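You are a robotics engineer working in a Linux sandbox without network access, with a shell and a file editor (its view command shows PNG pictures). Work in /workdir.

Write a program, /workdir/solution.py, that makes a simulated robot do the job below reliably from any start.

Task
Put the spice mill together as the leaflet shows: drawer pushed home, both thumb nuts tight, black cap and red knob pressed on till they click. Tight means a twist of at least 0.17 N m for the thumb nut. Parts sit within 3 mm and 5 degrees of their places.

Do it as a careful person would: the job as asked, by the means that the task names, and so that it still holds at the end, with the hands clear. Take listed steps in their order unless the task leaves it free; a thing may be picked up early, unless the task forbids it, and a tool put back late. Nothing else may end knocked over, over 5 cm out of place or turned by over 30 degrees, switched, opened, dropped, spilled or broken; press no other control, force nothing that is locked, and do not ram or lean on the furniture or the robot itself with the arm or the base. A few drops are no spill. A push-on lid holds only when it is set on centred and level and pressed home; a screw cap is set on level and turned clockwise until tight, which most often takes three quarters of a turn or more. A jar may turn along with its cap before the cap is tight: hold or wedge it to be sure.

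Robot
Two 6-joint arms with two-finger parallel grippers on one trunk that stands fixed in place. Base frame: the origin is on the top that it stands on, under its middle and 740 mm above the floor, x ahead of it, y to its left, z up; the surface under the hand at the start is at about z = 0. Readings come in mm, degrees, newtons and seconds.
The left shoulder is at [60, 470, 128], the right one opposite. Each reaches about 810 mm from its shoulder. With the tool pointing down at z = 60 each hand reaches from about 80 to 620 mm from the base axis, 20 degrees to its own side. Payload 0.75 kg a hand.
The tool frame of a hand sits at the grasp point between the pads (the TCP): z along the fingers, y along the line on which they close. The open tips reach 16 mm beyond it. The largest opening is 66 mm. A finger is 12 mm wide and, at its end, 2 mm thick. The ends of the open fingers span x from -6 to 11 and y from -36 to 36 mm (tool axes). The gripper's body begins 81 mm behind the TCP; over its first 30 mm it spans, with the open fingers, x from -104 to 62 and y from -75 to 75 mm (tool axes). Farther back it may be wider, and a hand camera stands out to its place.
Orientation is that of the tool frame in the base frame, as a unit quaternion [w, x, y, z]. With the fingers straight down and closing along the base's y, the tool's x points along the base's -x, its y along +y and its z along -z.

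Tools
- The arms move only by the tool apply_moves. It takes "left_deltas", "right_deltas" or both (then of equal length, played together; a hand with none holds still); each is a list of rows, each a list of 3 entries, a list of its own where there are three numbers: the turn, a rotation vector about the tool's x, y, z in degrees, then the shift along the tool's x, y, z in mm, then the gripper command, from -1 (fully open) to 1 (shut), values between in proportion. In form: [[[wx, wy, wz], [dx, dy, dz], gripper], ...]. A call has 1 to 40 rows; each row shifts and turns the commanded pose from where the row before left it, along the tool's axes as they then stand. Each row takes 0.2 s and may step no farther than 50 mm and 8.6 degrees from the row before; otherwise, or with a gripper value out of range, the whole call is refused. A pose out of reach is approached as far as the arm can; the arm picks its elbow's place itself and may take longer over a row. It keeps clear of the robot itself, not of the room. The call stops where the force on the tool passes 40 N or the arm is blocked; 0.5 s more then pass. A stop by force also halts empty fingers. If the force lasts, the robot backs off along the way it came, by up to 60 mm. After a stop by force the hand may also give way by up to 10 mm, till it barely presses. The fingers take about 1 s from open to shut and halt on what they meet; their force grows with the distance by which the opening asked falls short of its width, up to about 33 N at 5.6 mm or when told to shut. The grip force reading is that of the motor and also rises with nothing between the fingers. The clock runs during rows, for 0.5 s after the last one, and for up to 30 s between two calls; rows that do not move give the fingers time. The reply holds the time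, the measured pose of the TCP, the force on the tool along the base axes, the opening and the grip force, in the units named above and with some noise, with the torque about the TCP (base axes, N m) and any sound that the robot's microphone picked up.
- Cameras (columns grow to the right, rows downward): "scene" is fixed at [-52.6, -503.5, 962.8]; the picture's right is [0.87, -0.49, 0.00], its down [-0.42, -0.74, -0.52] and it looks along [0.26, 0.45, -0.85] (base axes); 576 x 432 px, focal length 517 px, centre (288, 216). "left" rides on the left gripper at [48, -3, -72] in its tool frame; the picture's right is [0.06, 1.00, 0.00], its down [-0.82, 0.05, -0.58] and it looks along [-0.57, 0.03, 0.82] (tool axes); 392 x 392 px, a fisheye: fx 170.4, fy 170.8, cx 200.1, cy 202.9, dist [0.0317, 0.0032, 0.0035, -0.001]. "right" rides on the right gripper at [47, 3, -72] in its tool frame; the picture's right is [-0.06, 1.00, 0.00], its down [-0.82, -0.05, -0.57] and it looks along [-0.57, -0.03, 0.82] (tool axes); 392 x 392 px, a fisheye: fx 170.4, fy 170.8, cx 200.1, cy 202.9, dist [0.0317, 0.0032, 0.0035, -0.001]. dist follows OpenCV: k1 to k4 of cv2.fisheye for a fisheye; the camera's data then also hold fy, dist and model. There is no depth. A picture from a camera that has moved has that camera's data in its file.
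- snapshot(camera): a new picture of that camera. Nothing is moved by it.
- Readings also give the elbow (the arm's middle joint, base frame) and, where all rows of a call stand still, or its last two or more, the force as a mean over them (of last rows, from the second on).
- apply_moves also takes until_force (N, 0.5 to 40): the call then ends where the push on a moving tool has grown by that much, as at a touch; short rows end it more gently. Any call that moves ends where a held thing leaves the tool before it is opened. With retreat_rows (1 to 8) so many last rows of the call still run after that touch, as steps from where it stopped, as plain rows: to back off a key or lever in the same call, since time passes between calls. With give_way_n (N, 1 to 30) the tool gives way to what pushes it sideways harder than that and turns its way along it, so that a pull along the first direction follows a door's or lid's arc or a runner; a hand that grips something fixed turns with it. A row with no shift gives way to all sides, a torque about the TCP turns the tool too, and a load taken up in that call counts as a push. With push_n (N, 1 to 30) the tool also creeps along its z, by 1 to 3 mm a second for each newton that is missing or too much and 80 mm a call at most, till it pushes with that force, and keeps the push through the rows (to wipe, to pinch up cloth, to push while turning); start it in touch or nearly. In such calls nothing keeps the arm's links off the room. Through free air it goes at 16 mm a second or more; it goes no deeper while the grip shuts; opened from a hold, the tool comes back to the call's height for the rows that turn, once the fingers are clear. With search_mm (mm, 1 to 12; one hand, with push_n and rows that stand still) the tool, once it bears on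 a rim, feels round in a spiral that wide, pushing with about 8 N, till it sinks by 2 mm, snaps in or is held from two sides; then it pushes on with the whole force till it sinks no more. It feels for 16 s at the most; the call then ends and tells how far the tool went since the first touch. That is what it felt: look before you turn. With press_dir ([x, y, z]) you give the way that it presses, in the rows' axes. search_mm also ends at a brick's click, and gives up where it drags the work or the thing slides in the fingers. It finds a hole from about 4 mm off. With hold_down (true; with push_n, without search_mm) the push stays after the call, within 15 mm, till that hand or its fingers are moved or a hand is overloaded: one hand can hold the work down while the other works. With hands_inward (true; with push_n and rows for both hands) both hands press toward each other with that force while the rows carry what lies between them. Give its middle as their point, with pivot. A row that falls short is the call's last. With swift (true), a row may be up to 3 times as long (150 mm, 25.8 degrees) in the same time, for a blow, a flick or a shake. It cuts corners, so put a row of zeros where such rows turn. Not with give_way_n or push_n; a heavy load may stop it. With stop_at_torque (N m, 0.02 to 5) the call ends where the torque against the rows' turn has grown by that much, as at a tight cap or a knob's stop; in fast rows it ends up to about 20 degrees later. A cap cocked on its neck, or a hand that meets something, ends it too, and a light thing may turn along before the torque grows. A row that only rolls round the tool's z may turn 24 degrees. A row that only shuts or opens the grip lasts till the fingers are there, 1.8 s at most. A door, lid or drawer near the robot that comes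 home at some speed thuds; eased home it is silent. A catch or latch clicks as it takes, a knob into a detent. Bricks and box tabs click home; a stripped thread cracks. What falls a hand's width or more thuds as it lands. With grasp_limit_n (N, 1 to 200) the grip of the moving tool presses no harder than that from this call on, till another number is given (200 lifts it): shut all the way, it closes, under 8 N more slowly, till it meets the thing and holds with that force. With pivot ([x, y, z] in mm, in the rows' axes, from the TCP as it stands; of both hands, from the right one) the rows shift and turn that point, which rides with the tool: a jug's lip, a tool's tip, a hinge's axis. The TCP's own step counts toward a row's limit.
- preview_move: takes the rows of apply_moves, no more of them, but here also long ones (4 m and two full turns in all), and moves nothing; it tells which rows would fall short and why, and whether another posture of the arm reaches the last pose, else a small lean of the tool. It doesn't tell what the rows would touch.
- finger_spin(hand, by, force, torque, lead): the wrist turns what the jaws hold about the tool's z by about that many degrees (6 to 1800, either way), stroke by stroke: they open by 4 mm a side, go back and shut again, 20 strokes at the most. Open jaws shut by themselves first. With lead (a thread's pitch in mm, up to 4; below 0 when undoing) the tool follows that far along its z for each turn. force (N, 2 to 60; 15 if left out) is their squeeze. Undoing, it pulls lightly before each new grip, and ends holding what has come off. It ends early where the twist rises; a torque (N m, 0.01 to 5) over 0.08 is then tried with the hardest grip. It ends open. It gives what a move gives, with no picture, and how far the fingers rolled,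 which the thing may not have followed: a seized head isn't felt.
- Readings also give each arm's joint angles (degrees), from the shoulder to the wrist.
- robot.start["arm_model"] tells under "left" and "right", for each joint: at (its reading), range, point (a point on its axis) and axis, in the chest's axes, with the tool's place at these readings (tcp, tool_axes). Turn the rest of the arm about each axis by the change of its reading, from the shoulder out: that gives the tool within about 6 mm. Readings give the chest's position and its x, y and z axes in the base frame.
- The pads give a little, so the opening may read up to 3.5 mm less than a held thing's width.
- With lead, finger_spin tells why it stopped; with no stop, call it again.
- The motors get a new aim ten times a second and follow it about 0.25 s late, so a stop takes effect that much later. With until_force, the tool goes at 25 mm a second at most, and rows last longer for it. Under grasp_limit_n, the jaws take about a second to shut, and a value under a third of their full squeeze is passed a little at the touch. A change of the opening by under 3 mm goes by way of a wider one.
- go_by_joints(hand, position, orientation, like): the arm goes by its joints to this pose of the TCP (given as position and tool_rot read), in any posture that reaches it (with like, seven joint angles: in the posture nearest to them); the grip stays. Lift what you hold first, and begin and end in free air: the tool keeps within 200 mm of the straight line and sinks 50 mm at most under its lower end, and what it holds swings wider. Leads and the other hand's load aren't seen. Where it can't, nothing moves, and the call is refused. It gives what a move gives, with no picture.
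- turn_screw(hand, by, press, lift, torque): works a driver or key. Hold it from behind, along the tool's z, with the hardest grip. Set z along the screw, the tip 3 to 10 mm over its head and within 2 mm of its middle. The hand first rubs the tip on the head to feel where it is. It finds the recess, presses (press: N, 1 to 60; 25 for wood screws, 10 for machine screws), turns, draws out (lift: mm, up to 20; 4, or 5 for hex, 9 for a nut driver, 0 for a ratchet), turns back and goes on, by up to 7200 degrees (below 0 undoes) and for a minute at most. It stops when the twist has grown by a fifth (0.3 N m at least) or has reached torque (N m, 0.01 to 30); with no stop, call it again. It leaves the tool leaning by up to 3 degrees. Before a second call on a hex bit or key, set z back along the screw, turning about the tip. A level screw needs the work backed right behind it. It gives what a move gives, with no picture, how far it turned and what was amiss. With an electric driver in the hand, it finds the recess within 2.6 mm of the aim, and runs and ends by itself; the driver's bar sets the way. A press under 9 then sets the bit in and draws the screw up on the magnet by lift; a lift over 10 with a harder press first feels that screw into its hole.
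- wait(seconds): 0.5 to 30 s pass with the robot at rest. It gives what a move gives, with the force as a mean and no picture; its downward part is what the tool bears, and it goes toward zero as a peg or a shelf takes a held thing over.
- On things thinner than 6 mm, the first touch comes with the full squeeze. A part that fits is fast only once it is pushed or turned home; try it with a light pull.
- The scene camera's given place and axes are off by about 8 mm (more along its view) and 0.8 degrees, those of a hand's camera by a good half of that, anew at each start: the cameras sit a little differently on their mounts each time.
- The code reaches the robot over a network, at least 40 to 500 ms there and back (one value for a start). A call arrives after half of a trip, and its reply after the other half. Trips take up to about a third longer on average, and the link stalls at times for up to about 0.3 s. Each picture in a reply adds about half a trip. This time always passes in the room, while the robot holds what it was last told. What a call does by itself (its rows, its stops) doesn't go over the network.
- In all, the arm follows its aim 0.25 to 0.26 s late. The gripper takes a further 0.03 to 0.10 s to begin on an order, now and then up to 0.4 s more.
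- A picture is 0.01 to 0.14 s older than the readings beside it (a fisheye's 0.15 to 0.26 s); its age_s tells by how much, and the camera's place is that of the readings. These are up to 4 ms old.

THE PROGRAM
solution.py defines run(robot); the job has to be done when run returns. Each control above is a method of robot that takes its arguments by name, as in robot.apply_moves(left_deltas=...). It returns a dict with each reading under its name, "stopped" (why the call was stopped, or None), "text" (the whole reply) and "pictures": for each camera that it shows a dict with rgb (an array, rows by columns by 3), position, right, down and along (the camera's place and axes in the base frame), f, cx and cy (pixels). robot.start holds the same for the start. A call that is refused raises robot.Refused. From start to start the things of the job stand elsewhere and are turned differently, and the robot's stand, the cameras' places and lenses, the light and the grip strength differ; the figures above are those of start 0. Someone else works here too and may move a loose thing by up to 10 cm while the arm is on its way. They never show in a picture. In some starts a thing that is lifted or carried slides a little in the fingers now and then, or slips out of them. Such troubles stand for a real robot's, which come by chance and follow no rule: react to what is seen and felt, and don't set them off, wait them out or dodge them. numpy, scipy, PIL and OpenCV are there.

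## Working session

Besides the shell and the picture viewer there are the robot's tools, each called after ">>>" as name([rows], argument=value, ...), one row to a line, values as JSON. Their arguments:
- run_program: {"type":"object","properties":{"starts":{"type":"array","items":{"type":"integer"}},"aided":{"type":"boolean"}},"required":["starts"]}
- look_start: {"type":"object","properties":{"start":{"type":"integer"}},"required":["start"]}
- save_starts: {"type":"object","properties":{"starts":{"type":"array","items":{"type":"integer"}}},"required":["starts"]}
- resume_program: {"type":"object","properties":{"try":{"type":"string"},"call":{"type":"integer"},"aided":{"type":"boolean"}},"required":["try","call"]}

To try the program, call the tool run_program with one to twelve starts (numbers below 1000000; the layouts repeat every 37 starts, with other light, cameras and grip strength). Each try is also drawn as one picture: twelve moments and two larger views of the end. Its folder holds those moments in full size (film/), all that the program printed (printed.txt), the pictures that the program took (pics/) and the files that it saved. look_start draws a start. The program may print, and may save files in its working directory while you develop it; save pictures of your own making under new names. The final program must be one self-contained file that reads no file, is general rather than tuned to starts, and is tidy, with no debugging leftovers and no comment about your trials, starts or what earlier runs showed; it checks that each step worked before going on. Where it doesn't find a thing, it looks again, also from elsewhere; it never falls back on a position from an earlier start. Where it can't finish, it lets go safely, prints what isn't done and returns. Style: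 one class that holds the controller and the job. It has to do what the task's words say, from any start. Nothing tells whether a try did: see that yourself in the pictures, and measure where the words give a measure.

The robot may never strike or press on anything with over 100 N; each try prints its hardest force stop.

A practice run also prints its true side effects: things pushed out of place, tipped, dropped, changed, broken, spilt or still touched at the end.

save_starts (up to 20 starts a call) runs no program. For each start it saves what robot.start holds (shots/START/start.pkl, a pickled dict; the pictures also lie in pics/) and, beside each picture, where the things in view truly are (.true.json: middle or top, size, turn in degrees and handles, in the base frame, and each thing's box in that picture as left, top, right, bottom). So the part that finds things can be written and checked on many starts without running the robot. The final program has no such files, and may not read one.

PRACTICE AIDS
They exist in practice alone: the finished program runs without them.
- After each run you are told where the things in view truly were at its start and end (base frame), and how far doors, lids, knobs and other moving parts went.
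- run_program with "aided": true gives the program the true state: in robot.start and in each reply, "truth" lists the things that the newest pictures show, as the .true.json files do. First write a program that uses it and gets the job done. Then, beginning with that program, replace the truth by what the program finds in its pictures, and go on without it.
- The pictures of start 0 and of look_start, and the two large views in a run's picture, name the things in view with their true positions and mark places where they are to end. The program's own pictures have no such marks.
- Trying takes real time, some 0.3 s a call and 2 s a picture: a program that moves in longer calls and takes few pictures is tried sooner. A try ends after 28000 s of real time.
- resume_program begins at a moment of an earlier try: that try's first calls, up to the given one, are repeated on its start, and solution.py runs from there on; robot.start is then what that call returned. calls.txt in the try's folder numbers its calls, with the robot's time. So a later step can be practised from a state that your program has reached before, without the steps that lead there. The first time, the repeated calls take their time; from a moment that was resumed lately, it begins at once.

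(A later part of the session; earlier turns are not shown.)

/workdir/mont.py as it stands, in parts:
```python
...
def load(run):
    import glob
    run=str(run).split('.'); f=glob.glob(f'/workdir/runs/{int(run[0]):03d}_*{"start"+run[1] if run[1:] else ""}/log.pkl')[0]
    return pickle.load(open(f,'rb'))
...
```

```bash
cd /workdir && cat src/l_fit.py src/m_screw.py src/n_drawer.py src/p_job.py
```

```text
    # ------------------------------------------------------------ fitting parts on

    def measure(self, arm, part, goal, slack=2.0):
        """Looks where the held part is; gives its pose against a goal in the mill's frame."""
        view = self.look(arm)
        if part.form is SPINDLE:
            a = self.fit_slide(view, part)
        else:
            a = self.fit_held(view, part, slack / 2)
        b = self.fit_mill(view, slack)
        miss = inv(self.fixtures['mill'].place @ goal) @ self.tool_at(arm) @ part.held
        self.note('measure', (a, b, miss[:3, 3], rotvec(miss)), part)
        return miss

    def align(self, arm, part, goal, within, onward=-Z, point=0 * Z):
        """Brings a point of the held part in line with a goal in the mill's frame, by eye."""
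        mill = self.fixtures['mill']
        for _ in range(3):
            self.reach(arm, mill.place @ goal @ inv(part.held), mill.place[:3, :3] @ onward, 1.2,
                       apply(part.held, point))
            miss = self.measure(arm, part, goal)
            if norm(np.cross(apply(miss, point) - point, onward)) < within and norm(rotvec(miss)) < 1.8:
                return

    def press(self, arm, force, steps=(pose(),) * 2, **options):
        """Pushes straight down."""
        reply = self.send(arm, steps, push_n=force,
                          press_dir=(-self.tool_at(arm)[2, :3]).tolist(), **options)
        self.relax(arm)
        return reply

    def lower(self, arm, part, goal):
        mill, goal = self.fixtures['mill'], goal @ shift(z=part.rest)
        for _ in range(3):
            self.go_on(arm, mill.place @ goal @ shift(z=-3) @ inv(part.held),
                       until_force=min(7 + 1.5 * norm(arm.force), 38))
            if self.measure(arm, part, goal)[2, 3] < 3:
                return
            self.press(arm, 8, search_mm=3)
            if self.measure(arm, part, goal)[2, 3] < 3:
                return
        raise Trouble('the %s does not go down' % part.name)

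    def bring(self, arm, part, goal):
        mill = self.fixtures['mill']
        if part.form is SPINDLE and part.holder is None:
            self.park(arm)
            a = self.fit_held(self.look(arm), part, 3.0)
            self.note('parked', a, part)
        self.travel(arm, mill.place @ goal @ shift(z=part.stops[0] + 14) @ inv(part.held))
        self.measure(arm, part, goal, 5)
        for stop in part.stops:
            self.align(arm, part, goal @ shift(z=stop + 3), 0.6 if part.width < 30 else 0.9)

    def inspect(self, view, part, goal, reach=6):
        """Measures how a part sits near its goal on the mill; gives how far it stands out."""
        part.sits, part.seated = goal, True
        self.fit_mill(view, 3)
        mill, out = self.fixtures['mill'].place, -Y if part.form is DRAWER else Z
        back, item = inv(view.camera) @ mill, (view, part.form, self.covers(view.camera, [part]))
        found = max((fit_edges([item], lambda x: [back @ nudge(goal, x)],
                               np.r_[1 + 0.5 * reach * np.abs(out), 1.5, 1.5, 5], (2, 1.5, 1.2, 1.2),
                               np.r_[way * out, 0, 0, 0]) for way in range(0, reach + 1, 3)),
                    key=lambda fit: fit.score - 0.006 * min(abs(fit.x[:3] @ out), 6))
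        part.sits = nudge(goal, found.x)
        self.move_mill(mill)
        self.note('inspect', (found.score, found.x), part)
        return (part.sits - part.seat)[:3, 3] @ out

    def leave(self, arm, part, goal):
        """Lets go of a part on the mill and looks at it from above."""
        self.release(arm, part)
        part.sits, part.seated = goal, True
        self.lift(arm)
        return self.inspect(self.look(arm), part, goal)

    # ------------------------------------------------------------ working on what is in place

    def stance_at(self, point, yaws, leans, opening, but, pads, sweep=0, back=None):
        """The arm and its pose in the mill's frame that put the pads best at a point of the mill.

        sweep is the roll that has to be free to either side; back is the way from the point to
        where the hand comes from, if that is not along the fingers.
        """
        mill = self.fixtures['mill'].place
        stances = [(yaw, lean) for lean in leans for yaw in yaws]
        tools = np.array([mill @ pose(point, hand_rotation(*stance)) @ shift(*-np.array(pads))
                          for stance in stances])
        backs = tools @ shift(z=-RUN_UP - 17) if back is None else pose(mill[:3, :3] @ back) @ tools
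        options = []
        for arm in self.arms:
            costs = self.posture_costs(arm, tools, backs, opening, but)
            for row in np.flatnonzero(np.isfinite(costs)):
                q = self.joints_for(arm, tools[row])
                rolled = q + np.outer(np.linspace(-sweep, sweep, 9), np.eye(6)[5])
                if np.abs(rolled[:, 5]).max() < 170:
                    gap = self.clearance(arm, rolled, opening, but).min() if sweep else 9
                    cost = (costs[row] + norm(q - arm.q) / 150 + 0.5 * max(6 - gap, 0) ** 2
                            + (sweep * stances[row][1] / 400) ** 2)
                    options.append((cost, arm, tools[row]))
        if not options:
            raise Trouble('no hand gets at the mill there')
        _, arm, tool = min(options, key=lambda option: option[0])
        self.note('stance', (_, arm.name, (inv(mill) @ tool)[:3, 2], (inv(mill) @ tool)[:3, 0]))
        return arm, inv(mill) @ tool

    def straddle(self, arm, stance, opening):
        """Brings the open fingers down to a stance in the mill's frame, checking by eye."""
        mill = self.fixtures['mill']
        self.take_turn(arm)
        self.set_opening(arm, opening)
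        self.travel(arm, mill.place @ stance @ shift(z=-RUN_UP - 17))
        self.fit_mill(self.look(arm), 5)
        for _ in range(3):
            self.reach(arm, mill.place @ stance @ shift(z=-17), (mill.place @ stance)[:3, 2], 1.0)
            self.fit_mill(self.look(arm), 2)
            miss = (inv(self.tool_at(arm)) @ mill.place @ stance)[:3, 3]
            self.note('straddle', miss)
            if norm(miss[:2]) < 1.2:
                break
        self.close_in(arm, mill.place @ stance)

    def roll(self, arm, opening, degrees, most, **options):
        """Sets the fingers, then turns the last joint alone."""
        count = int(np.ceil(abs(degrees) / most + 1e-6))
        reply = self.send(arm, [opening] + [turn(Z * degrees / count)] * count, **options)
        arm.aim = arm.q if reply['stopped'] else arm.aim + degrees * np.eye(6)[5]
        return reply

    def screw_down(self, nut):
        """Runs a nut down its stud with a light grip, and tightens it with a hard one."""
        arm, stance = self.stance_at(apply(nut.seat, 13.5 * Z), range(0, 360, 10), range(0, 17, 2),
                                     NUT_GAP, [nut], (1.5, 0, 10.5), STROKE / 2)
        self.straddle(arm, stance, NUT_GAP)
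        mill, first = self.fixtures['mill'], arm.q[5] - STROKE / 2
        for _ in range(32):
            self.roll(arm, NUT_GAP, first - arm.q[5], 24)
            reply = self.roll(arm, 0, STROKE, 22, stop_at_torque=0.12, grasp_limit_n=12)
            drift = (inv(mill.place @ stance) @ self.tool_at(arm))[:3, 3]
            self.note('stroke', (arm.q[5] - first, arm.width, drift, arm.torque))
            if norm(drift) > 6 or abs(arm.width - nut.width) > 4:
                raise Trouble('the fingers came off the %s' % nut.name)
            if reply['stopped']:
                self.relax(arm)
                self.roll(arm, NUT_GAP, first + STROKE / 2 - arm.q[5], 24)
                if self.inspect(self.look(arm), nut, nut.seat) < 2:
                    break
        else:
            raise Trouble('the %s does not run down' % nut.name)
        reply = self.roll(arm, 0, 24, 2, stop_at_torque=0.28, grasp_limit_n=200)
        twist = -arm.torque @ self.tool_at(arm)[:3, 2]
        self.note('tight', (twist, arm.width, arm.q[5] - first))
        self.relax(arm)
        self.set_opening(arm, NUT_GAP)
        self.glide(arm, self.tool_at(arm) @ shift(z=-30), 10)
        if not reply['stopped'] and twist < 0.25:
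            raise Trouble('the %s does not get tight' % nut.name)

    def pinch(self, point, yaws, opening, but, twist=0):
        """Shuts the fingers round a point of the mill, which centres and squares what is there.

        They may then twist that round the spindle. Gives its width.
        """
        arm, stance = self.stance_at(point, yaws, LEANS, opening, but, (PAD_X, 0, PAD_Z))
        self.straddle(arm, stance, opening)
        self.set_opening(arm, 0)
        width = arm.width
        self.note('pinched', (arm.width, arm.force))
        if twist:
            self.glide(arm, self.fixtures['mill'].place @ turn(Z * twist) @ stance, 8)
            self.relax(arm)
        self.set_opening(arm, opening)
        self.glide(arm, self.tool_at(arm) @ shift(z=-30), 10)
        return width

    def square_spindle(self):
        """Turns the spindle till the fingers lie flat on its square, in line with the mill."""
        for twist in (0, 30, 0, 30, 0):
            width = self.pinch(SPINDLE_SQUARE, range(-twist, 360 - twist, 90), 22,
                               [self.part(SPINDLE)], twist)
            if twist == 0 and width < 5.4:
                return

    # ------------------------------------------------------------ the drawer

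    def clear_the_way(self, part):
        """Moves a part aside if it lies where the drawer has to pass."""
        self.put_aside()
        if part.lost:
            self.look_for(part)
        x, y, z = apply(inv(self.fixtures['mill'].place) @ part.place, part.form.points).T
        if np.any((np.abs(x) < 35) & (y > -190) & (y < -50) & (z > 16)):
            move = self.relay_move(part)
            if np.isfinite(move.cost):
                self.pick(move.arm, part, move.grasp)
                self.set_down(move.arm, part, move.goal)

    def slide_in(self, drawer):
        """Slides the drawer into its slot, nose first, as far as the fingers have room."""
        arm, goal = self.fetch(drawer)
        mill = self.fixtures['mill']
        entry = drawer.seat @ shift(0, -DRAWER_ENTRY, 0.8) @ turn(-2 * X, DRAWER_NOSE)
        self.travel(arm, mill.place @ shift(0, -14, 36) @ entry @ inv(drawer.held))
        self.measure(arm, drawer, entry, 5)
        self.align(arm, drawer, entry, 1.0, DOWN_AND_IN, DRAWER_NOSE)
        for step in (shift(y=17) @ entry @ turn(X, DRAWER_NOSE), goal @ shift(z=0.8)):
            for _ in range(2):
                self.go_on(arm, mill.place @ step @ inv(drawer.held))
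                short = -self.measure(arm, drawer, step, 4)[1, 3]
                if short < 6:
                    break
            else:
                break
        if step[1, 3] - short < entry[1, 3] + 10:
            for back in (3, 10):
                self.relax(arm)
                self.glide(arm, mill.place @ shift(y=-back) @ entry @ inv(drawer.held), 8)
            raise Trouble('the drawer does not go into its slot')
        self.leave(arm, drawer, shift(y=step[1, 3] - short - goal[1, 3]) @ goal)

    def drawer_gap(self, drawer):
        """Looks how far the drawer stands out."""
        knob = apply(self.fixtures['mill'].place @ drawer.seat, DRAWER_KNOB)
        return self.inspect(self.peer(knob, 75), drawer, drawer.seat, 84)

    def push_stance(self, drawer, gap):
        """The arm and the stance that push the drawer in farthest, and the gap that is left."""
        for left in range(0, max(int(gap) - 8, 1), 12):
            with suppress(Trouble):
                return *self.stance_at(apply(drawer.seat, DRAWER_KNOB - (left + 5) * Y),
                                       range(0, 181, 15), LEANS, 0, [drawer], (PAD_X, 0, 6),
                                       back=(left - gap - 14) * Y), left
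        raise Trouble('no hand gets at the drawer')

    def push_home(self, drawer):
        """Pushes on the drawer's knob with the shut fingers."""
        mill, gap, beyond = self.fixtures['mill'], (drawer.seat - drawer.sits)[1, 3], 3
        for _ in range(5):
            arm, stance, left = self.push_stance(drawer, gap)
            start = shift(y=left - gap - 9) @ stance
            self.take_turn(arm)
            self.set_opening(arm, 45)
            self.travel(arm, mill.place @ shift(0, -12, 34) @ start)
            self.fit_mill(self.look(arm), 5)
            self.set_opening(arm, 0)
            self.reach(arm, mill.place @ start, mill.place[:3, :3] @ DOWN_AND_IN, 1.2)
            self.go_on(arm, mill.place @ shift(y=beyond * (left == 0)) @ stance)
            self.note('pushed', ((inv(mill.place @ stance) @ self.tool_at(arm))[:3, 3], arm.force))
            self.relax(arm)
            self.glide(arm, mill.place @ shift(0, -16, 16) @ stance, 10)
            drawer.sits = drawer.seat @ shift(y=-left)
            gap, beyond = self.drawer_gap(drawer), beyond + 3 * (left == 0)
            if gap < 2 and left == 0:
                return
        raise Trouble('the drawer does not go home')

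    # ------------------------------------------------------------ the job

    def push_till_click(self, arm, forces):
        for force in forces:
            if not self.clicked:
                self.press(arm, force, [pose()] * 12)

    def set_on(self, part):
        """Puts a part on the mill from above; the knob and the cap are pressed till they click."""
        arm, goal = self.fetch(part)
        self.bring(arm, part, goal)
        self.clicked = False
        self.lower(arm, part, goal)
        if part.form is KNOB or part.form is CAP:
            self.push_till_click(arm, (9, 15, 22))
            part.done = self.clicked
        if self.leave(arm, part, goal) > part.rest + 4.5:
            part.seated = False
            raise Trouble('the %s does not sit right' % part.name)

    def press_home(self, part):
        """Presses on top of a part with the shut fingers till it clicks."""
        top = apply(part.sits, part.form.high * Z)
        arm, stance = self.stance_at(top + 2 * Z, range(0, 360, 30), (0, 10, 20), 0, [part],
                                     (PAD_X, 0, TIP))
        self.clicked = False
        self.straddle(arm, stance, 0)
        self.push_till_click(arm, (12, 20, 30))
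        self.lift(arm)
        if not self.clicked:
            raise Trouble('the %s does not click' % part.name)

    def square_crank(self):
        """Turns the crank back to its mark by its knob, if it has moved off."""
        crank, knob = self.part(CRANK), self.part(KNOB)
        crank.done = False
        for _ in range(3):
            view = self.peer(apply(self.fixtures['mill'].place @ crank.sits, 35 * X), 70)
            self.inspect(view, crank, turn(Z * heading(crank.sits[:3, 0])) @ crank.seat)
            yaw = heading(crank.sits[:3, 0])
            knob.sits = turn(Z * yaw) @ shift(*KNOB_SEAT)
            self.move_mill(self.fixtures['mill'].place)
            if abs(yaw) < 2:
                crank.done = True
                return
            opening = min(40 + 2.5 * abs(yaw), 66)
            self.pinch(KNOB_SEAT + knob.grip, (0, 180), opening, [knob])
            crank.sits, knob.sits = turn(-Z * yaw) @ crank.sits, turn(-Z * yaw) @ knob.sits
        raise Trouble('the crank does not stay at its mark')

    def install(self, part):
        """Does the leaflet's step for a part, or what is left of it."""
        form = part.form
        if form is CRANK and not part.seated and len(self.free_arms()) == 2:
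            self.square_spindle()
        if form is KNOB:
            part.seat = turn(Z * heading(self.part(CRANK).sits[:3, 0])) @ shift(*KNOB_SEAT)
        if not part.seated:
            (self.slide_in if form is DRAWER else self.set_on)(part)
        if form is DRAWER:
            self.push_home(part)
        elif form is NUT:
            self.screw_down(part)
        elif (form is KNOB or form is CAP) and not part.done:
            self.press_home(part)
        part.done = True

    def check_drawer(self):
        drawer = self.part(DRAWER)
        drawer.done = False
        if self.drawer_gap(drawer) > 2.5:
            self.push_home(drawer)
        drawer.done = True

    def put_aside(self):
        """Sets down what the hands hold."""
        for arm in self.arms:
            if arm.holding is not None:
                move = self.aside_move(arm, arm.holding, inv(arm.holding.held))
                if np.isinf(move.cost):
                    raise Trouble('there is no room for the %s' % arm.holding.name)
                self.take_turn(arm)
                self.set_down(arm, arm.holding, move.goal)

    def withdraw(self):
        self.put_aside()
        for arm in sorted(self.arms, key=lambda arm: arm.side * self.tool_at(arm)[1, 3]):
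            self.park(arm)

    def recover(self, regrip):
        """Gets the hands clear after a trouble, and finds the mill if it has been moved."""
        for arm in self.arms:
            if arm.holding is not None:
                arm.holding.holder = None
            if self.tool_at(arm)[2, 3] < 225:
                self.relax(arm)
                if arm.holding is None and arm.grip == 1:
                    self.set_opening(arm, min(arm.width + 9, 66))
                self.lift(arm, 45)
        if self.mill_lost:
            self.find_mill()
        if regrip and not any(arm.holding is self.part(SPINDLE) for arm in self.arms):
            self.put_aside()

    def persist(self, step, *things):
        """Does a step, and tries it again from where a trouble has left things."""
        for attempt in range(ATTEMPTS):
            self.whim = 0.5 * attempt
            for arm in self.arms:
                arm.reluctance = self.random.uniform(0, max(attempt - 1, 0))
            try:
                if attempt:
                    self.recover(attempt % 3 == 0)
                return step(*things)
            except Trouble as trouble:
                self.note('TROUBLE', str(trouble))
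                if attempt == ATTEMPTS - 1:
                    raise

    def prepare_table(self):
        self.persist(self.survey)
        self.persist(self.find_parts)
        self.views = []
        self.share_out_nuts()
        for part in self.parts[1:]:
            self.persist(self.clear_the_way, part)

    def build(self):
        for part in self.parts:
            if not part.done:
                self.persist(self.install, part)
        self.persist(self.square_crank)
        self.persist(self.check_drawer)

    def run(self):
        try:
            self.prepare_table()
            self.build()
        except Trouble as trouble:
            print('Stopped, because %s.' % trouble)
        try:
            self.persist(self.withdraw)
        except Trouble as trouble:
            print('The hands are not clear, because %s.' % trouble)
        undone = [part.name for part in self.parts if not part.done]
        print('Not done: %s.' % ', '.join(undone) if undone else 'The spice mill is put together.')


def run(robot):
    MillAssembler(robot).run()
```

```bash
cd /workdir && cat src/x_log.py src/x9.py mk.sh n.sh ed.py; cat tr.py t_mill.py off.py cl.py
```

```text
import time,pickle,os,glob,copy
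np.set_printoptions(precision=2,suppress=True,linewidth=200)
class Logger:
    def __init__(s,robot):
        s.r=robot; s.start=robot.start; s.Refused=robot.Refused; s.calls=[]; s.log=[]; s.last=robot.start; s.tag=''; s.notes=[]; s.truth=robot.start.get('truth'); s.base=0; s.f=open('notes.txt','w')
    def __getattr__(s,name):
        def call(**kw):
            t=time.time(); r=getattr(s.r,name)(**kw)
            lean={k:v for k,v in r.items() if k not in('pictures','truth')}
            s.calls.append((name,kw,lean,time.time()-t,s.tag))
            if name=='snapshot':
                s.log.append(dict(cam=kw['camera'],tag=s.tag,pic=r['pictures'][kw['camera']],truth=r.get('truth'),read={k:v for k,v in s.last.items() if k not in('pictures','truth')},call=len(s.calls)))
                s.truth=r.get('truth')
            elif 't' in r:
                s.last=r
                opts={k:v for k,v in kw.items() if 'deltas' not in k and name!='go_by_joints'}
                if r.get('stopped') or set(opts)-{'grasp_limit_n'} or any(w in r['text'].lower() for w in('sound','heard','click','thud')):
                    s.say('   call',s.base+len(s.calls),name,opts,'STOP',r.get('stopped'),'|',' / '.join(l for l in r['text'].split('\n') if not l.startswith(('left_','right_','chest','t:'))))
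            return r
        return call
    def say(s,*a): print(*a,file=s.f,flush=True)
    def save(s): pickle.dump(dict(log=s.log,calls=s.calls,start=dict(s.start),notes=s.notes,base=s.base),open('log.pkl','wb'))
TRUE={'drawer':'mill drawer','ring burr':'ring burr','spindle':'burr spindle','hopper':'copper hopper','bridge':'mill bridge','thumb nut':'thumb nut','spacer':'spacer collar','crank':'mill crank','red knob':'crank knob','black cap':'spindle cap'}
FORMS={k:v for k,v in globals().items() if isinstance(v,Record) and hasattr(v,'solids')}
class P(pickle.Pickler):
    def persistent_id(s,o):
        if isinstance(o,Logger): return 'robot'
        if isinstance(o,Record):
            for k,v in FORMS.items():
                if v is o: return k
class U(pickle.Unpickler):
    def persistent_load(s,k): return s.robot if k=='robot' else FORMS[k]
def rel_truth(truth,name):
    if not truth: return ''
    mill=[t for t in truth if 'body' in t['name']]
    if not mill: return ''
    M=pose([*mill[0]['centre'][:2],0],rot(Z*mill[0]['yaw']))@shift(0,27.5)
    return ' '.join(f"true{apply(inv(M),t['centre']).round(1)} y{wrap(t['yaw']-mill[0]['yaw']):.0f} t{t['tilt']}" for t in truth if t['name']==TRUE[name] and norm(apply(inv(M),t['centre'])[:2])<170)
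def off_truth(truth,part):
    ts=[t for t in truth or [] if t['name']==TRUE[part.name]]
    if not ts: return ''
    c=apply(part.place,part.form.middle); t=min(ts,key=lambda t:norm(c-t['centre']))
    return f" err{(c-t['centre']).round()} T{t['tilt']}"+(f" y{wrap(heading(part.place[:3,0])-t['yaw'],part.period):.0f}" if part.period else '')
class Dev(MillAssembler):
    def note(s,what,value,part=None,place=None):
        if place is not None:
            kept,part.place=part.place,place; s.note(what,value,part); part.place=kept; return
        if what=='TROUBLE':
            s.troubles=getattr(s,'troubles',0)+1
            if s.troubles>16: s.robot.say('TROUBLE',value); raise RuntimeError('too many troubles')
        lg=s.robot; f=lambda v: ' '.join(map(f,v)) if isinstance(v,tuple) else ('%.2f'%v if isinstance(v,float) else str(v))
        o=f'{lg.base+len(lg.calls)} p{len(lg.log)-1} {lg.last["t"]:.0f}s {part.name if part else ""} {what} {f(value)}'
        if part is not None:
            if part.place is not None and not part.seated: o+=f' @{apply(part.place,part.form.middle).round(1)} t{tilt_of(part.place):.1f}'+off_truth(lg.truth,part)
            elif part.held is not None and part.place is None: o+=f' held{apply(part.held,part.grip).round(1)} ax{np.degrees(part.held[:2,2]).round(1)} '+rel_truth(lg.truth,part.name)
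            else: o+=' '+rel_truth(lg.truth,part.name)
        lg.say(o)
        if lg.log:
            arm=s.arms[lg.log[-1]['cam']=='right']
            if lg.log[-1]['call']==len(lg.calls):
                cam=s.tool_at(arm)@arm.mount; key=lambda form:[k for k,v in FORMS.items() if v is form][0]
                lg.log[-1]['shapes']=[(key(t.form),inv(cam)@t.place) for t in s.parts+[s.fixtures['mill']] if t.place is not None]+([(key(arm.holding.form),inv(arm.mount)@arm.holding.held)] if arm.holding else [])
                lg.log[-1].update(mount=arm.mount,camera=cam,tag=what)
    def checkpoint(s,name):
        views,s.views=s.views,[]
        with open(f'ck_{name}.pkl','wb') as f: P(f).dump((vars(s),s.robot.base+len(s.robot.calls)))
        s.views=views; s.robot.say('CHECKPOINT',name,s.robot.base+len(s.robot.calls))
    @classmethod
    def restore(cls,lg,run,name):
        with open(glob.glob(f'/workdir/runs/{run}/ck_{name}.pkl')[0],'rb') as f: u=U(f); u.robot=lg; d,lg.base=u.load()
        m=cls.__new__(cls); vars(m).update(d)
        for p,q in zip(m.parts,part_list()): vars(p).update({k:v for k,v in vars(q).items() if k not in('place','held','seated','move','lost','done','seat','holder')})
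        m.whim=0.0; m.troubles=0
        for a in m.arms: a.reluctance=0.0
        return m
    def true_parts(s,truth):
        for name,tn in TRUE.items():
            ts=[t for t in truth if t['name']==tn]
            for part,t in zip([p for p in s.parts if p.name==name],ts):
                part.place=pose(t['centre'],rot(Z*t['yaw']))@shift(*-part.form.middle)
    def install(s,part):
        s.robot.say('=====',part.name); super().install(part); s.checkpoint(str([p is part for p in s.parts].index(True)+1))
    def prepare_table(s):
        if not s.parts[0].place is None: return
        super().prepare_table(); s.checkpoint('0')
def guarded(f):
    def run(robot):
        import traceback
        lg=Logger(robot); t0=time.time()
        try: f(lg)
        except Exception: lg.say(traceback.format_exc()[-900:]); print('CRASH')
        finally: lg.say('END t',lg.last['t'],'cpu',round(time.process_time()),'real',round(time.time()-t0),'in calls',round(sum(c[3] for c in lg.calls)),'MB',__import__('resource').getrusage(0).ru_maxrss//1024); lg.save()
    return run


@guarded
def run(lg):
    Dev(lg).run()
#!/bin/bash
# mk.sh TAIL... : concatenates the final pieces and the given dev pieces
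cd /workdir/src; cat [a-w]_*.py "$@" > ../solution.py; python3 -m py_compile ../solution.py
#!/bin/bash
# n.sh RUN [start] : notes without noise
cat /workdir/runs/$(printf %03d ${1%%.*})_start${2:-*}/notes.txt | grep -v '  reach' | sed -E 's/\| (left|right) joints allow[^/]*//; s/ \/ stopped in row.*//; s/; the commanded pose.*got//; s/; the commanded pose is now the measured one//; s/the force on the tool changed by as much as was asked/FORCE/; s/STOP None//; s/apply_moves //; s/, .press_dir.: \[[^]]*\]//; s/stopped in row ([0-9]+) \((left|right) hand\)/r\1/; s/  +/ /g' | grep -vE "^ call [0-9]+ \{[^}]*\} *$" | cut -c1-${W:-210}
"""rep(file, old, new): exact single replacement in src/"""
def rep(f,a,b):
    import glob
    p=glob.glob(f'/workdir/src/{f}*.py')[0]; s=open(p).read()
    assert s.count(a)==1,(f,s.count(a),a[:60]); open(p,'w').write(s.replace(a,b))
def cut(f,a,b,new):
    """replaces from the start of a up to the start of b (None: the end)"""
    import glob
    p=glob.glob(f'/workdir/src/{f}*.py')[0]; s=open(p).read()
    assert s.count(a)==1,(f,s.count(a),a); i=s.index(a); j=len(s) if b is None else s.index(b,i+1); open(p,'w').write(s[:i]+new+s[j:])
"""tr.py RUN.START [idx] : truth in the mill's frame"""
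from off import *
d=load(sys.argv[1]); idx=eval(sys.argv[2]) if sys.argv[2:] else [-1]
for i in idx:
    T=d['log'][i]['truth']; mill=[t for t in T if 'body' in t['name']][0]
    M=pose([*mill['centre'][:2],0],rot(Z*mill['yaw']))@shift(0,27.5)
    for t in T:
        c=apply(inv(M),t['centre'])
        if norm(c[:2])<130: print(i,t['name'],c.round(1),'yaw',round(wrap(t['yaw']-mill['yaw'])),{k:v for k,v in t.items() if k not in('name','centre','yaw','box')})
from off import *
def state(m,l):
    """puts m in the state that the log entry drew"""
    arm=m.arms[l['cam']=='right']; cam=l['camera']; shapes=list(l['shapes']); arm.holding=None
    k=[i for i,(n,_) in enumerate(shapes) if n=='MILL'][0]; M=cam@shapes[k][1]; m.fixtures['mill'].place=M
    for p in m.parts: p.place=None; p.seated=False
    for n,pl in shapes[:k]:
        p=[p for p in m.parts if p.form is globals()[n] and p.place is None][0]; p.place=cam@pl; s=inv(M)@p.place
        if norm((s-p.seat)[:3,3])<9 or (n=='NUT' and s[2,3]>120): p.seated=True; p.sits=s
    for n,pl in shapes[k+1:]:
        p=[p for p in m.parts if p.form is globals()[n] and p.place is None][0]; p.held=l['mount']@pl; arm.holding=p
    return arm,M
def view_at(m,l,arm):
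    v=prepare(l['pic']); v.arm=arm; v.camera=l['camera']; v.width=l['read'][arm.name+'_width']; mask_fingers(v,arm.mount,v.width); return v
if __name__=='__main__':
  for s in sys.argv[2:]:
    m=restored(f'{int(sys.argv[1]):03d}_start{s}','0',f'{sys.argv[1]}.{s}'); n=bad=0; t0=time.time(); prev=None
    for i,l in enumerate(m.d['log']):
        if l['tag'] not in('measure','straddle','inspect','wide'): continue
        arm,M=state(m,l); v=view_at(m,l,arm); back=inv(v.camera); e=m.assembly(v,M)
        def fit(guess,spread):
            f=fit_edges([(v,e,())],lambda x:[back@nudge(guess,x,e.middle)],spread*np.array([2,2,2,.5,.5,.7]),(3,2,1.5,1.2)); return f.score,nudge(guess,f.x,e.middle)
        a=fit(M,2); b=max([fit(m.home_in([v],e,M,sp*np.array([1,1,.8,.15,.15,.25]),1+sp/3)[0],2) for sp in(3,6)],key=lambda e:e[0]); n+=1
        d=apply(b[1],e.middle)-apply(M,e.middle)
        if b[0]>a[0]+.01 and norm(d)>1.5: bad+=1; print(s,i,l['tag'],arm.holding and arm.holding.name,'%.2f %.2f'%(a[0],b[0]),d)
    print(s,n,bad,round((time.time()-t0)/n,2))
"""offline replay helpers"""
import glob,pickle,sys,time,json
from mont import mont,load
src=''.join(open(f).read() for f in sorted(glob.glob('/workdir/src/[a-w]_*.py')))
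open('/tmp/_all.py','w').write(src); exec(compile(src,'/tmp/_all.py','exec'))
np.set_printoptions(precision=2,suppress=True,linewidth=200)
class Replay:
    def __init__(s,d): s.start=d['start']; s.d=d
    def snapshot(s,camera): return {'pictures':{camera:s.l['pic']}}
def view_of(m,l):
    arm=m.arms[l['cam']=='right']; m.read(arm,l['read']); m.robot.l=l; v=m.look(arm); v.l=l; v.tag=l['tag']; return v
def offline(run):
    d=load(run); m=MillAssembler(Replay(d)); m.d=d
    for arm in m.arms:
        vs=[]
        for p,w in [(d['start']['pictures'][arm.name],d['start'][arm.name+'_width'])]+[(l['pic'],l['read'][arm.name+'_width']) for l in d['log'] if l['cam']==arm.name and l['tag']=='fing']:
            v=prepare(p); v.width=w; vs.append(v)
        arm.mount,sc=find_mount(vs,arm.mount)
    m.views=[view_of(m,l) for l in d['log'] if l['tag']=='survey']
    T={}
    for t in d['start']['truth']+[t for l in d['log'] if l['tag']=='survey' for t in l['truth'] or []]: T[t['name'],round(t['centre'][0]/30) if t['name']=='thumb nut' else 0,round(t['centre'][1]/30) if t['name']=='thumb nut' else 0]=t
    m.truth=list(T.values()); return m
def true_place(m,name):
    t=[t for t in m.truth if t['name']==name][0]; P=pose([*t['centre'][:2],0],rot(Z*t['yaw']))
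    return P@shift(0,27.5) if 'body' in name else P
def draw(view,shapes,sc=4,crop=None,pad=8,size=None):
    pts=[project(view.lens,apply(pl,visible_edges(view,f,pl,[(a,b) for a,b in shapes if b is not pl])[0])) for f,pl in shapes]
    if crop is None:
        a=np.vstack(pts) if sum(map(len,pts)) else np.array([[0,0],[391,391.]]); lo=np.maximum(a.min(0)-pad,0).astype(int); hi=np.minimum(a.max(0)+pad,view.rgb.shape[1::-1]).astype(int); crop=(*lo,*hi)
    if size: sc=size/max(crop[2]-crop[0],crop[3]-crop[1])
    im=(view.rgb[crop[1]:crop[3],crop[0]:crop[2],::-1]**.8*255).astype(np.uint8); im=cv2.resize(im,None,fx=sc,fy=sc,interpolation=cv2.INTER_CUBIC)
    for k,p in enumerate(pts):
        for u in (p-crop[:2]+0.5)*sc-0.5: cv2.circle(im,(int(u[0]*16),int(u[1]*16)),12,[(0,255,0),(255,255,0),(255,0,255),(0,255,255)][k%4],-1,cv2.LINE_AA,4)
    return im
STARTS=(2,5,9,10,13,15,19,23,25,26,27,32)
FIX={'mill':MILL,'works board':WORKS_BOARD,'crank board':CRANK_BOARD,'leaflet':LEAFLET}
def calibrated(s):
    m=offline(f'9.{s}'); arms,fx=pickle.load(open(f'/tmp/cal{s}.pkl','rb'))
    for a,(o,b,g,mt) in zip(m.arms,arms): a.offsets,a.base,a.grey,a.mount=o,b,g,mt
    m.fixtures={n:Record(name=n,form=FIX[n],place=p) for n,p in fx.items()}
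    for v in m.views: v.camera=m.tool_at(v.arm,v.q)@v.arm.mount
    return m
KINDS=['mill drawer','ring burr','burr spindle','copper hopper','mill bridge','thumb nut','spacer collar','mill crank','crank knob','spindle cap']
exec(open('/workdir/src/x_log.py').read().replace("open('notes.txt','w')","None"))
def restored(run,name,logrun=None):
    d=load(logrun or int(run[:3])); m=Dev.restore(Replay(d),run,name); m.d=d; return m
def logged_view(m,i):
    l=m.d['log'][i]; arm=m.arms[l['cam']=='right']; m.read(arm,l['read']); m.robot.l=l; v=m.look(arm); v.l=l; return v
"""cl.py RUN first last : readings of calls"""
from mont import *
d=load(sys.argv[1]); a,b=int(sys.argv[2]),int(sys.argv[3])
for i,(n,kw,r,t,tag) in enumerate(d['calls'],1+d['base']):
    if a<=i<=b and 't' in r:
        s='left' if 'left_deltas' in kw else 'right'
        print(i,r['t'],s[0],len(kw.get(s+'_deltas',[])),np.delete(r[s+'_joint angles'],2).tolist(),r[s+'_position'],r[s+'_width'],r[s+'_wrist_force'],r[s+'_wrist_torque'],(r['stopped'] or '')[:50])
```

```bash
cd /workdir && cp -r src src_bak_1450 && python3 - <<'EOF'
import json,glob,numpy as np
np.set_printoptions(precision=0,suppress=True,linewidth=200)
from collections import defaultdict
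D=defaultdict(list)
for s in range(37):
    T={}
    for f in glob.glob(f'shots/{s}/pics/*.true.json'):
        j=json.load(open(f)); j=j if isinstance(j,list) else j.get('things',j)
        for t in j: T[t['name']]=t
    for n,t in T.items(): D[n].append([*(t.get('centre') or t.get('top')),*t.get('size',[0,0,0])])
for n,v in D.items():
    v=np.array(v); print(n,len(v),v[:,:3].min(0),v[:,:3].max(0),v[0,3:])
EOF
python3 - <<'EOF'
import cv2,numpy as np,glob
ims=[cv2.imread(glob.glob(f'/workdir/shots/{s}/pics/*scene.png')[0]) for s in (7,12,23,30)]
cv2.imwrite('/workdir/v/a.png',np.vstack([np.hstack(ims[:2]),np.hstack(ims[2:])]))
EOF
```

```text
spice mill body 37 [200. -76.  74.] [397. 145.  74.] [140. 175. 148.]
mill drawer 37 [137.   6.  18.] [472. 469.  35.] [ 59. 111.  36.]
ring burr 37 [76. 67. 13.] [501. 521.  30.] [48. 48. 26.]
burr spindle 37 [315. 180.  67.] [442. 300.  67.] [ 26.  26. 121.]
copper hopper 37 [127. 101.  23.] [501. 531.  40.] [58. 58. 46.]
mill bridge 37 [255. 298.  29.] [381. 414.  29.] [108.  22.   8.]
spacer collar 37 [ 107. -432.    8.] [488.  86.  19.] [18. 18. 18.]
mill crank 36 [ 144. -425.   11.] [471.   1.  21.] [90. 21. 21.]
thumb nut 37 [ 134. -420.    7.] [505.  21.  17.] [25. 25. 14.]
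spindle cap 37 [ 163. -427.    8.] [484.  37.  18.] [16. 16. 16.]
crank knob 37 [  83. -437.   11.] [475.  41.  28.] [25. 24. 36.]
spice mill leaflet 35 [488. -80. 133.] [619. 169. 133.] [420. 193. 265.]
mill works board 36 [240. 253.  12.] [363. 373.  12.] [240. 230.  24.]
mill crank board 37 [ 197. -354.    5.] [ 371. -180.    5.] [200. 160.  10.]
shipping label 3 [195. 570.  75.] [245. 670.  75.] [ 76. 114.   0.]
label feeder 2 [221. 570.  38.] [271. 670.  38.] [120. 118.  75.]
marmalade jar 2 [ 70. 625.  26.] [120. 725.  26.] [51. 50. 52.]
```

View /workdir/v/a.png

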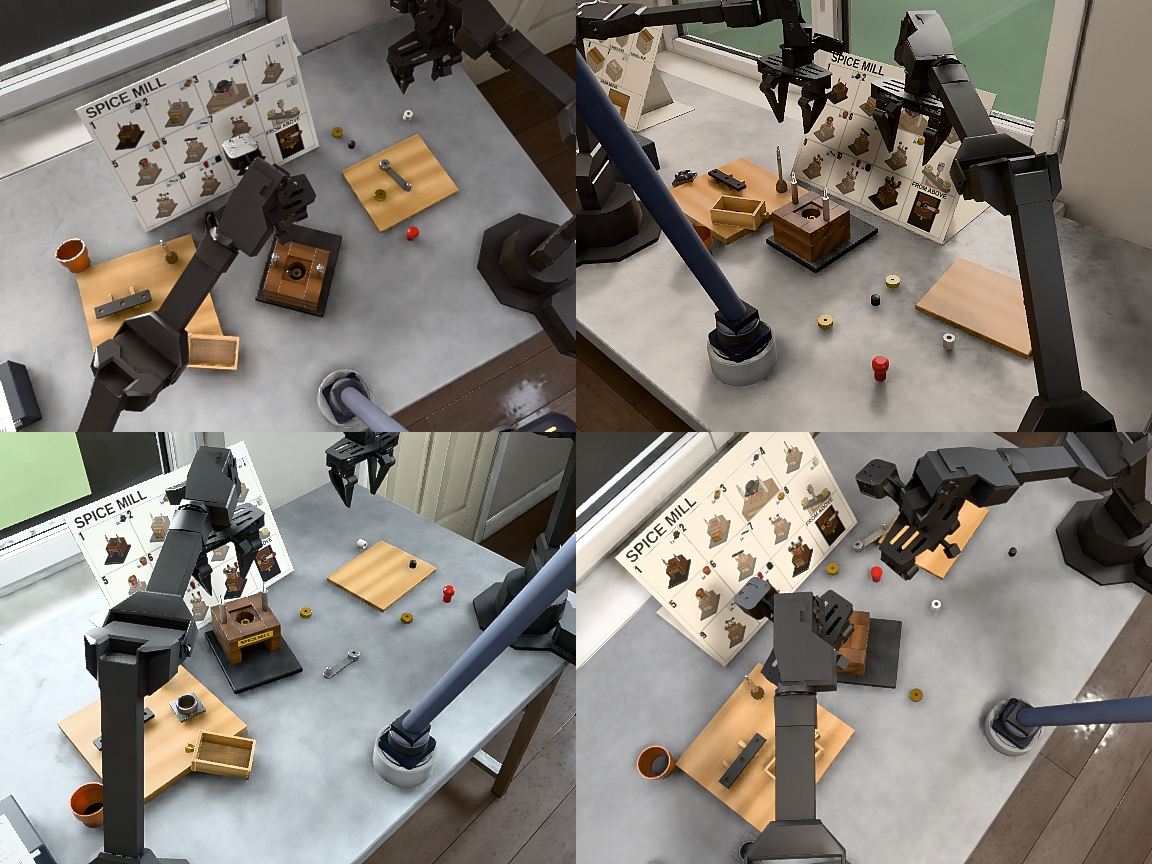

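```bash
cd /workdir && grep -l slipped runs/03[34]*/notes.txt; for f in $(grep -l slipped runs/03[34]*/notes.txt); do echo $f; grep -B5 slipped $f | grep -v reach | cut -c1-200; done; W=150 ./n.sh 34 6 | awk '/===== thumb nut/{c++} c==1' | head -70
```

```text
runs/033_start12/notes.txt
runs/034_start23/notes.txt
runs/033_start12/notes.txt
199 p65 345s  close_in [ 0.67  1.68 -0.21]
201 p66 346s spindle check 0.19 @[371.1 298.4  70.1] t2.0 err[1. 5. 3.] T0 y37
202 p66 347s spindle shut 7.00 @[371.1 298.4  70.1] t2.0 err[1. 5. 3.] T0 y37
204 p67 349s spindle held 0.18 held[ 2.7  0.3 11.4] ax[ 1.2 -0.3] 
   call 205 apply_moves {} STOP stopped in row 9 (left hand): the held thing left the tool; the commanded pose is now the measured one | left joints allow a turn about the tool's z of: [200.0, -140.0]
205 p67 352s  TROUBLE the spindle slipped out of the fingers
runs/034_start23/notes.txt
321 p115 566s  TROUBLE no hand can look there
337 p123 591s  TROUBLE no hand can look there
353 p131 615s  TROUBLE no hand can look there
369 p139 638s  TROUBLE no hand can look there
   call 371 apply_moves {} STOP stopped in row 17 (left hand): the held thing left the tool; the commanded pose is now the measured one | left joints allow a turn about the tool's z of: [120.0, -220.0
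371 p139 648s  TROUBLE the hopper slipped out of the fingers
===== thumb nut
356 p106 622s plan 1.84 right True -10.00
360 p107 635s thumb nut check 0.55 @[ 340.2 -423.6 5.7] t2.1 err[ 0. -4. -1.] T0
364 p108 640s thumb nut check 0.50 @[ 341. -423.2 6.9] t3.0 err[ 1. -3. -0.] T0
365 p108 643s close_in [-0.98 -0.48 0.41]
367 p109 644s thumb nut check 0.42 @[ 340.6 -423.4 7.8] t3.4 err[ 1. -3. 1.] T0
368 p109 646s thumb nut shut 24.00 @[ 340.6 -423.4 7.8] t3.4 err[ 1. -3. 1.] T0
370 p110 648s thumb nut held 0.38 held[ 2.9 0. 10.1] ax[13. 0.4] 
372 p111 655s thumb nut measure 0.33 0.33 [-1.46 -0.71 28.51] [ 0.75 -0.71 0.71] held[ 3. -0.1 9.8] ax[12.1 0.5] true[-42.5 0.5 171. ] y-157 t6
376 p112 660s thumb nut measure 0.31 0.33 [0.22 0.43 1.17] [ 0.22 -0.19 0.26] held[ 3.3 -0.2 9.4] ax[11.9 0.6] true[-40.5 0.9 159. ] y-158 t5
378 p113 663s thumb nut measure 0.38 0.35 [-1.02 -0.61 -1.05] [ 1.88 -0.51 0.03] held[ 2.3 -0.3 11. ] ax[10.5 0.6] true[-41.5 0.7 148. ] y-158 t0
382 p114 668s thumb nut inspect 0.53 [ 0.5 0.18 4.69 -0.07 1.39 -0.06] true[-41.5 0.7 148. ] y-158 t0
382 p114 668s stance 1.73 left [ 0.07 -0. -1. ] [-1. -0. -0.07]
396 p116 697s straddle [-0.14 -0.46 16.15]
397 p116 700s close_in [-0.66 -0.58 -0.55]
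400 p116 706s stroke 119.52 22.80 [ 0.33 -1. 0.39] [-0.32 0.1 -0.01]
402 p116 712s stroke 120.02 23.90 [ 1.01 0.18 -0.23] [-0.25 0.03 -0.01]
404 p116 717s stroke 120.04 23.20 [-0.02 -1.17 -0.41] [-0.29 -0.07 -0.02]
406 p116 724s stroke 120.06 24.00 [ 1.13 0.02 -0.96] [-0.25 0.12 0.05]
408 p116 730s stroke 119.86 23.30 [ 0.35 -1.35 -1.6 ] [-0.33 -0.04 -0.02]
410 p116 736s stroke 120.18 24.20 [ 0.98 0.22 -1.59] [0.18 0.25 0.08]
412 p116 743s stroke 119.83 23.00 [ 0.41 -1.21 -1.8 ] [-0.12 0.03 0.02]
414 p116 748s stroke 120.00 24.20 [ 1.15 0.24 -1.75] [-0.11 0.22 0.02]
416 p116 754s stroke 120.19 22.90 [ 0.18 -1.08 -1.93] [-0.34 -0.06 -0.02]
418 p116 759s stroke 119.68 24.20 [ 1. 0.32 -1.89] [0.03 0.18 0.03]
420 p116 765s stroke 120.34 22.80 [ 0.71 -0.78 -2.15] [-0.27 -0.02 -0.01]
422 p116 772s stroke 119.90 23.90 [ 0.85 0.09 -2.46] [-0.18 0.01 0.01]
424 p116 778s stroke 119.96 22.40 [ 1.02 -0.08 -2.67] [0.24 0.17 0. ]
426 p116 783s stroke 119.86 24.00 [ 1.02 -0.03 -2.72] [-0.28 0.03 0. ]
428 p116 788s stroke 119.91 22.70 [ 0.34 -0.77 -2.59] [-0.38 -0.03 0.03]
430 p116 794s stroke 120.11 23.80 [ 1.21 -0.11 -2.73] [0.02 0.06 0.05]
432 p116 800s stroke 120.26 22.40 [ 0.62 -0.89 -3.03] [0.07 0.07 0.04]
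434 p116 806s stroke 120.12 24.00 [ 0.97 0.15 -1.99] [-0.2 -0.09 -0.01]
436 p116 812s stroke 119.69 22.70 [ 0.7 -0.89 -2.25] [-0.34 0. 0. ]
 call 438 {'stop_at_torque': 0.12, 'grasp_limit_n': 12} STOP r7: the torque grew by the amount asked
438 p116 818s stroke 86.35 23.10 [ 4.71 1.43 -2.43] [0.25 0.1 0.05]
441 p117 821s thumb nut inspect 0.39 [-0.22 0.1 0.39 0.3 -0.16 0.01] true[-41.5 0.7 142. ] y-173 t0
442 p117 826s tight 0.10 0.00 83.43
445 p117 831s TROUBLE the thumb nut does not get tight
```

```bash
cd /workdir && for s in 1 6 10 7 23; do echo == $s; W=130 ./n.sh 34 $s | grep -E "tight|TROUBLE|END"; done; sed -n 1,60p runs/034_start1/printed.txt; ls runs/034_start1
```

```text
== 1
317 p99 560s TROUBLE the fingers came off the thumb nut
334 p101 593s TROUBLE the fingers came off the thumb nut
363 p104 654s tight -0.04 23.30 70.41
474 p120 902s tight 0.30 22.20 82.15
END t 1166.1 cpu 103 real 1807 in calls 1161 MB 482
== 6
442 p117 826s tight 0.10 0.00 83.43
445 p117 831s TROUBLE the thumb nut does not get tight
461 p120 861s tight 0.34 22.10 82.34
555 p133 1064s tight -0.04 22.80 84.12
558 p133 1068s TROUBLE the thumb nut does not get tight
574 p136 1096s tight -0.01 22.20 67.19
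END t 1394.4 cpu 112 real 1910 in calls 1264 MB 482
== 10
133 p52 241s TROUBLE the drawer does not go into its slot
247 p77 416s TROUBLE the fingers missed the ring burr
520 p135 901s tight -0.05 22.00 80.94
643 p154 1150s TROUBLE the fingers came off the thumb nut
657 p156 1171s TROUBLE the fingers came off the thumb nut
677 p159 1201s TROUBLE the fingers came off the thumb nut
712 p163 1252s tight -0.06 22.40 72.03
END t 1481.9 cpu 117 real 2042 in calls 1369 MB 482
== 7
57 p23 80s TROUBLE the left hand met something on its way
419 p121 718s TROUBLE the fingers came off the thumb nut
433 p123 742s TROUBLE the fingers came off the thumb nut
450 p125 769s TROUBLE the fingers came off the thumb nut
474 p128 806s TROUBLE the fingers came off the thumb nut
492 p130 834s TROUBLE the fingers came off the thumb nut
514 p134 870s TROUBLE the fingers came off the thumb nut
534 p136 904s TROUBLE the fingers came off the thumb nut
549 p138 930s TROUBLE the fingers came off the thumb nut
550 p138 932s TROUBLE the left hand met something on its way
END t 941.9 cpu 117 real 1425 in calls 778 MB 482
== 23
185 p64 357s TROUBLE the spindle is no longer there
254 p83 463s TROUBLE the mill is not where it was
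273 p91 493s TROUBLE no hand can look there
289 p99 517s TROUBLE no hand can look there
305 p107 543s TROUBLE no hand can look there
321 p115 566s TROUBLE no hand can look there
337 p123 591s TROUBLE no hand can look there
353 p131 615s TROUBLE no hand can look there
369 p139 638s TROUBLE no hand can look there
371 p139 648s TROUBLE the hopper slipped out of the fingers
391 p147 678s TROUBLE no hand can look there
407 p155 702s TROUBLE no hand can look there
423 p163 725s TROUBLE no hand can look there
439 p171 749s TROUBLE no hand can look there
455 p179 772s TROUBLE no hand can look there
471 p187 795s TROUBLE no hand can look there
TROUBLE no hand can look there
 self.note('TROUBLE', str(trouble))
 if s.troubles>16: s.robot.say('TROUBLE',value); raise RuntimeError('too many troubles')
END t 817.8 cpu 95 real 1385 in calls 751 MB 481
The spice mill is put together.
calls.txt
ck_0.pkl
ck_1.pkl
ck_10.pkl
ck_11.pkl
ck_2.pkl
ck_3.pkl
ck_4.pkl
ck_5.pkl
ck_6.pkl
ck_7.pkl
ck_8.pkl
ck_9.pkl
film
film.png
log.pkl
notes.txt
pics
printed.txt
solution.py
```

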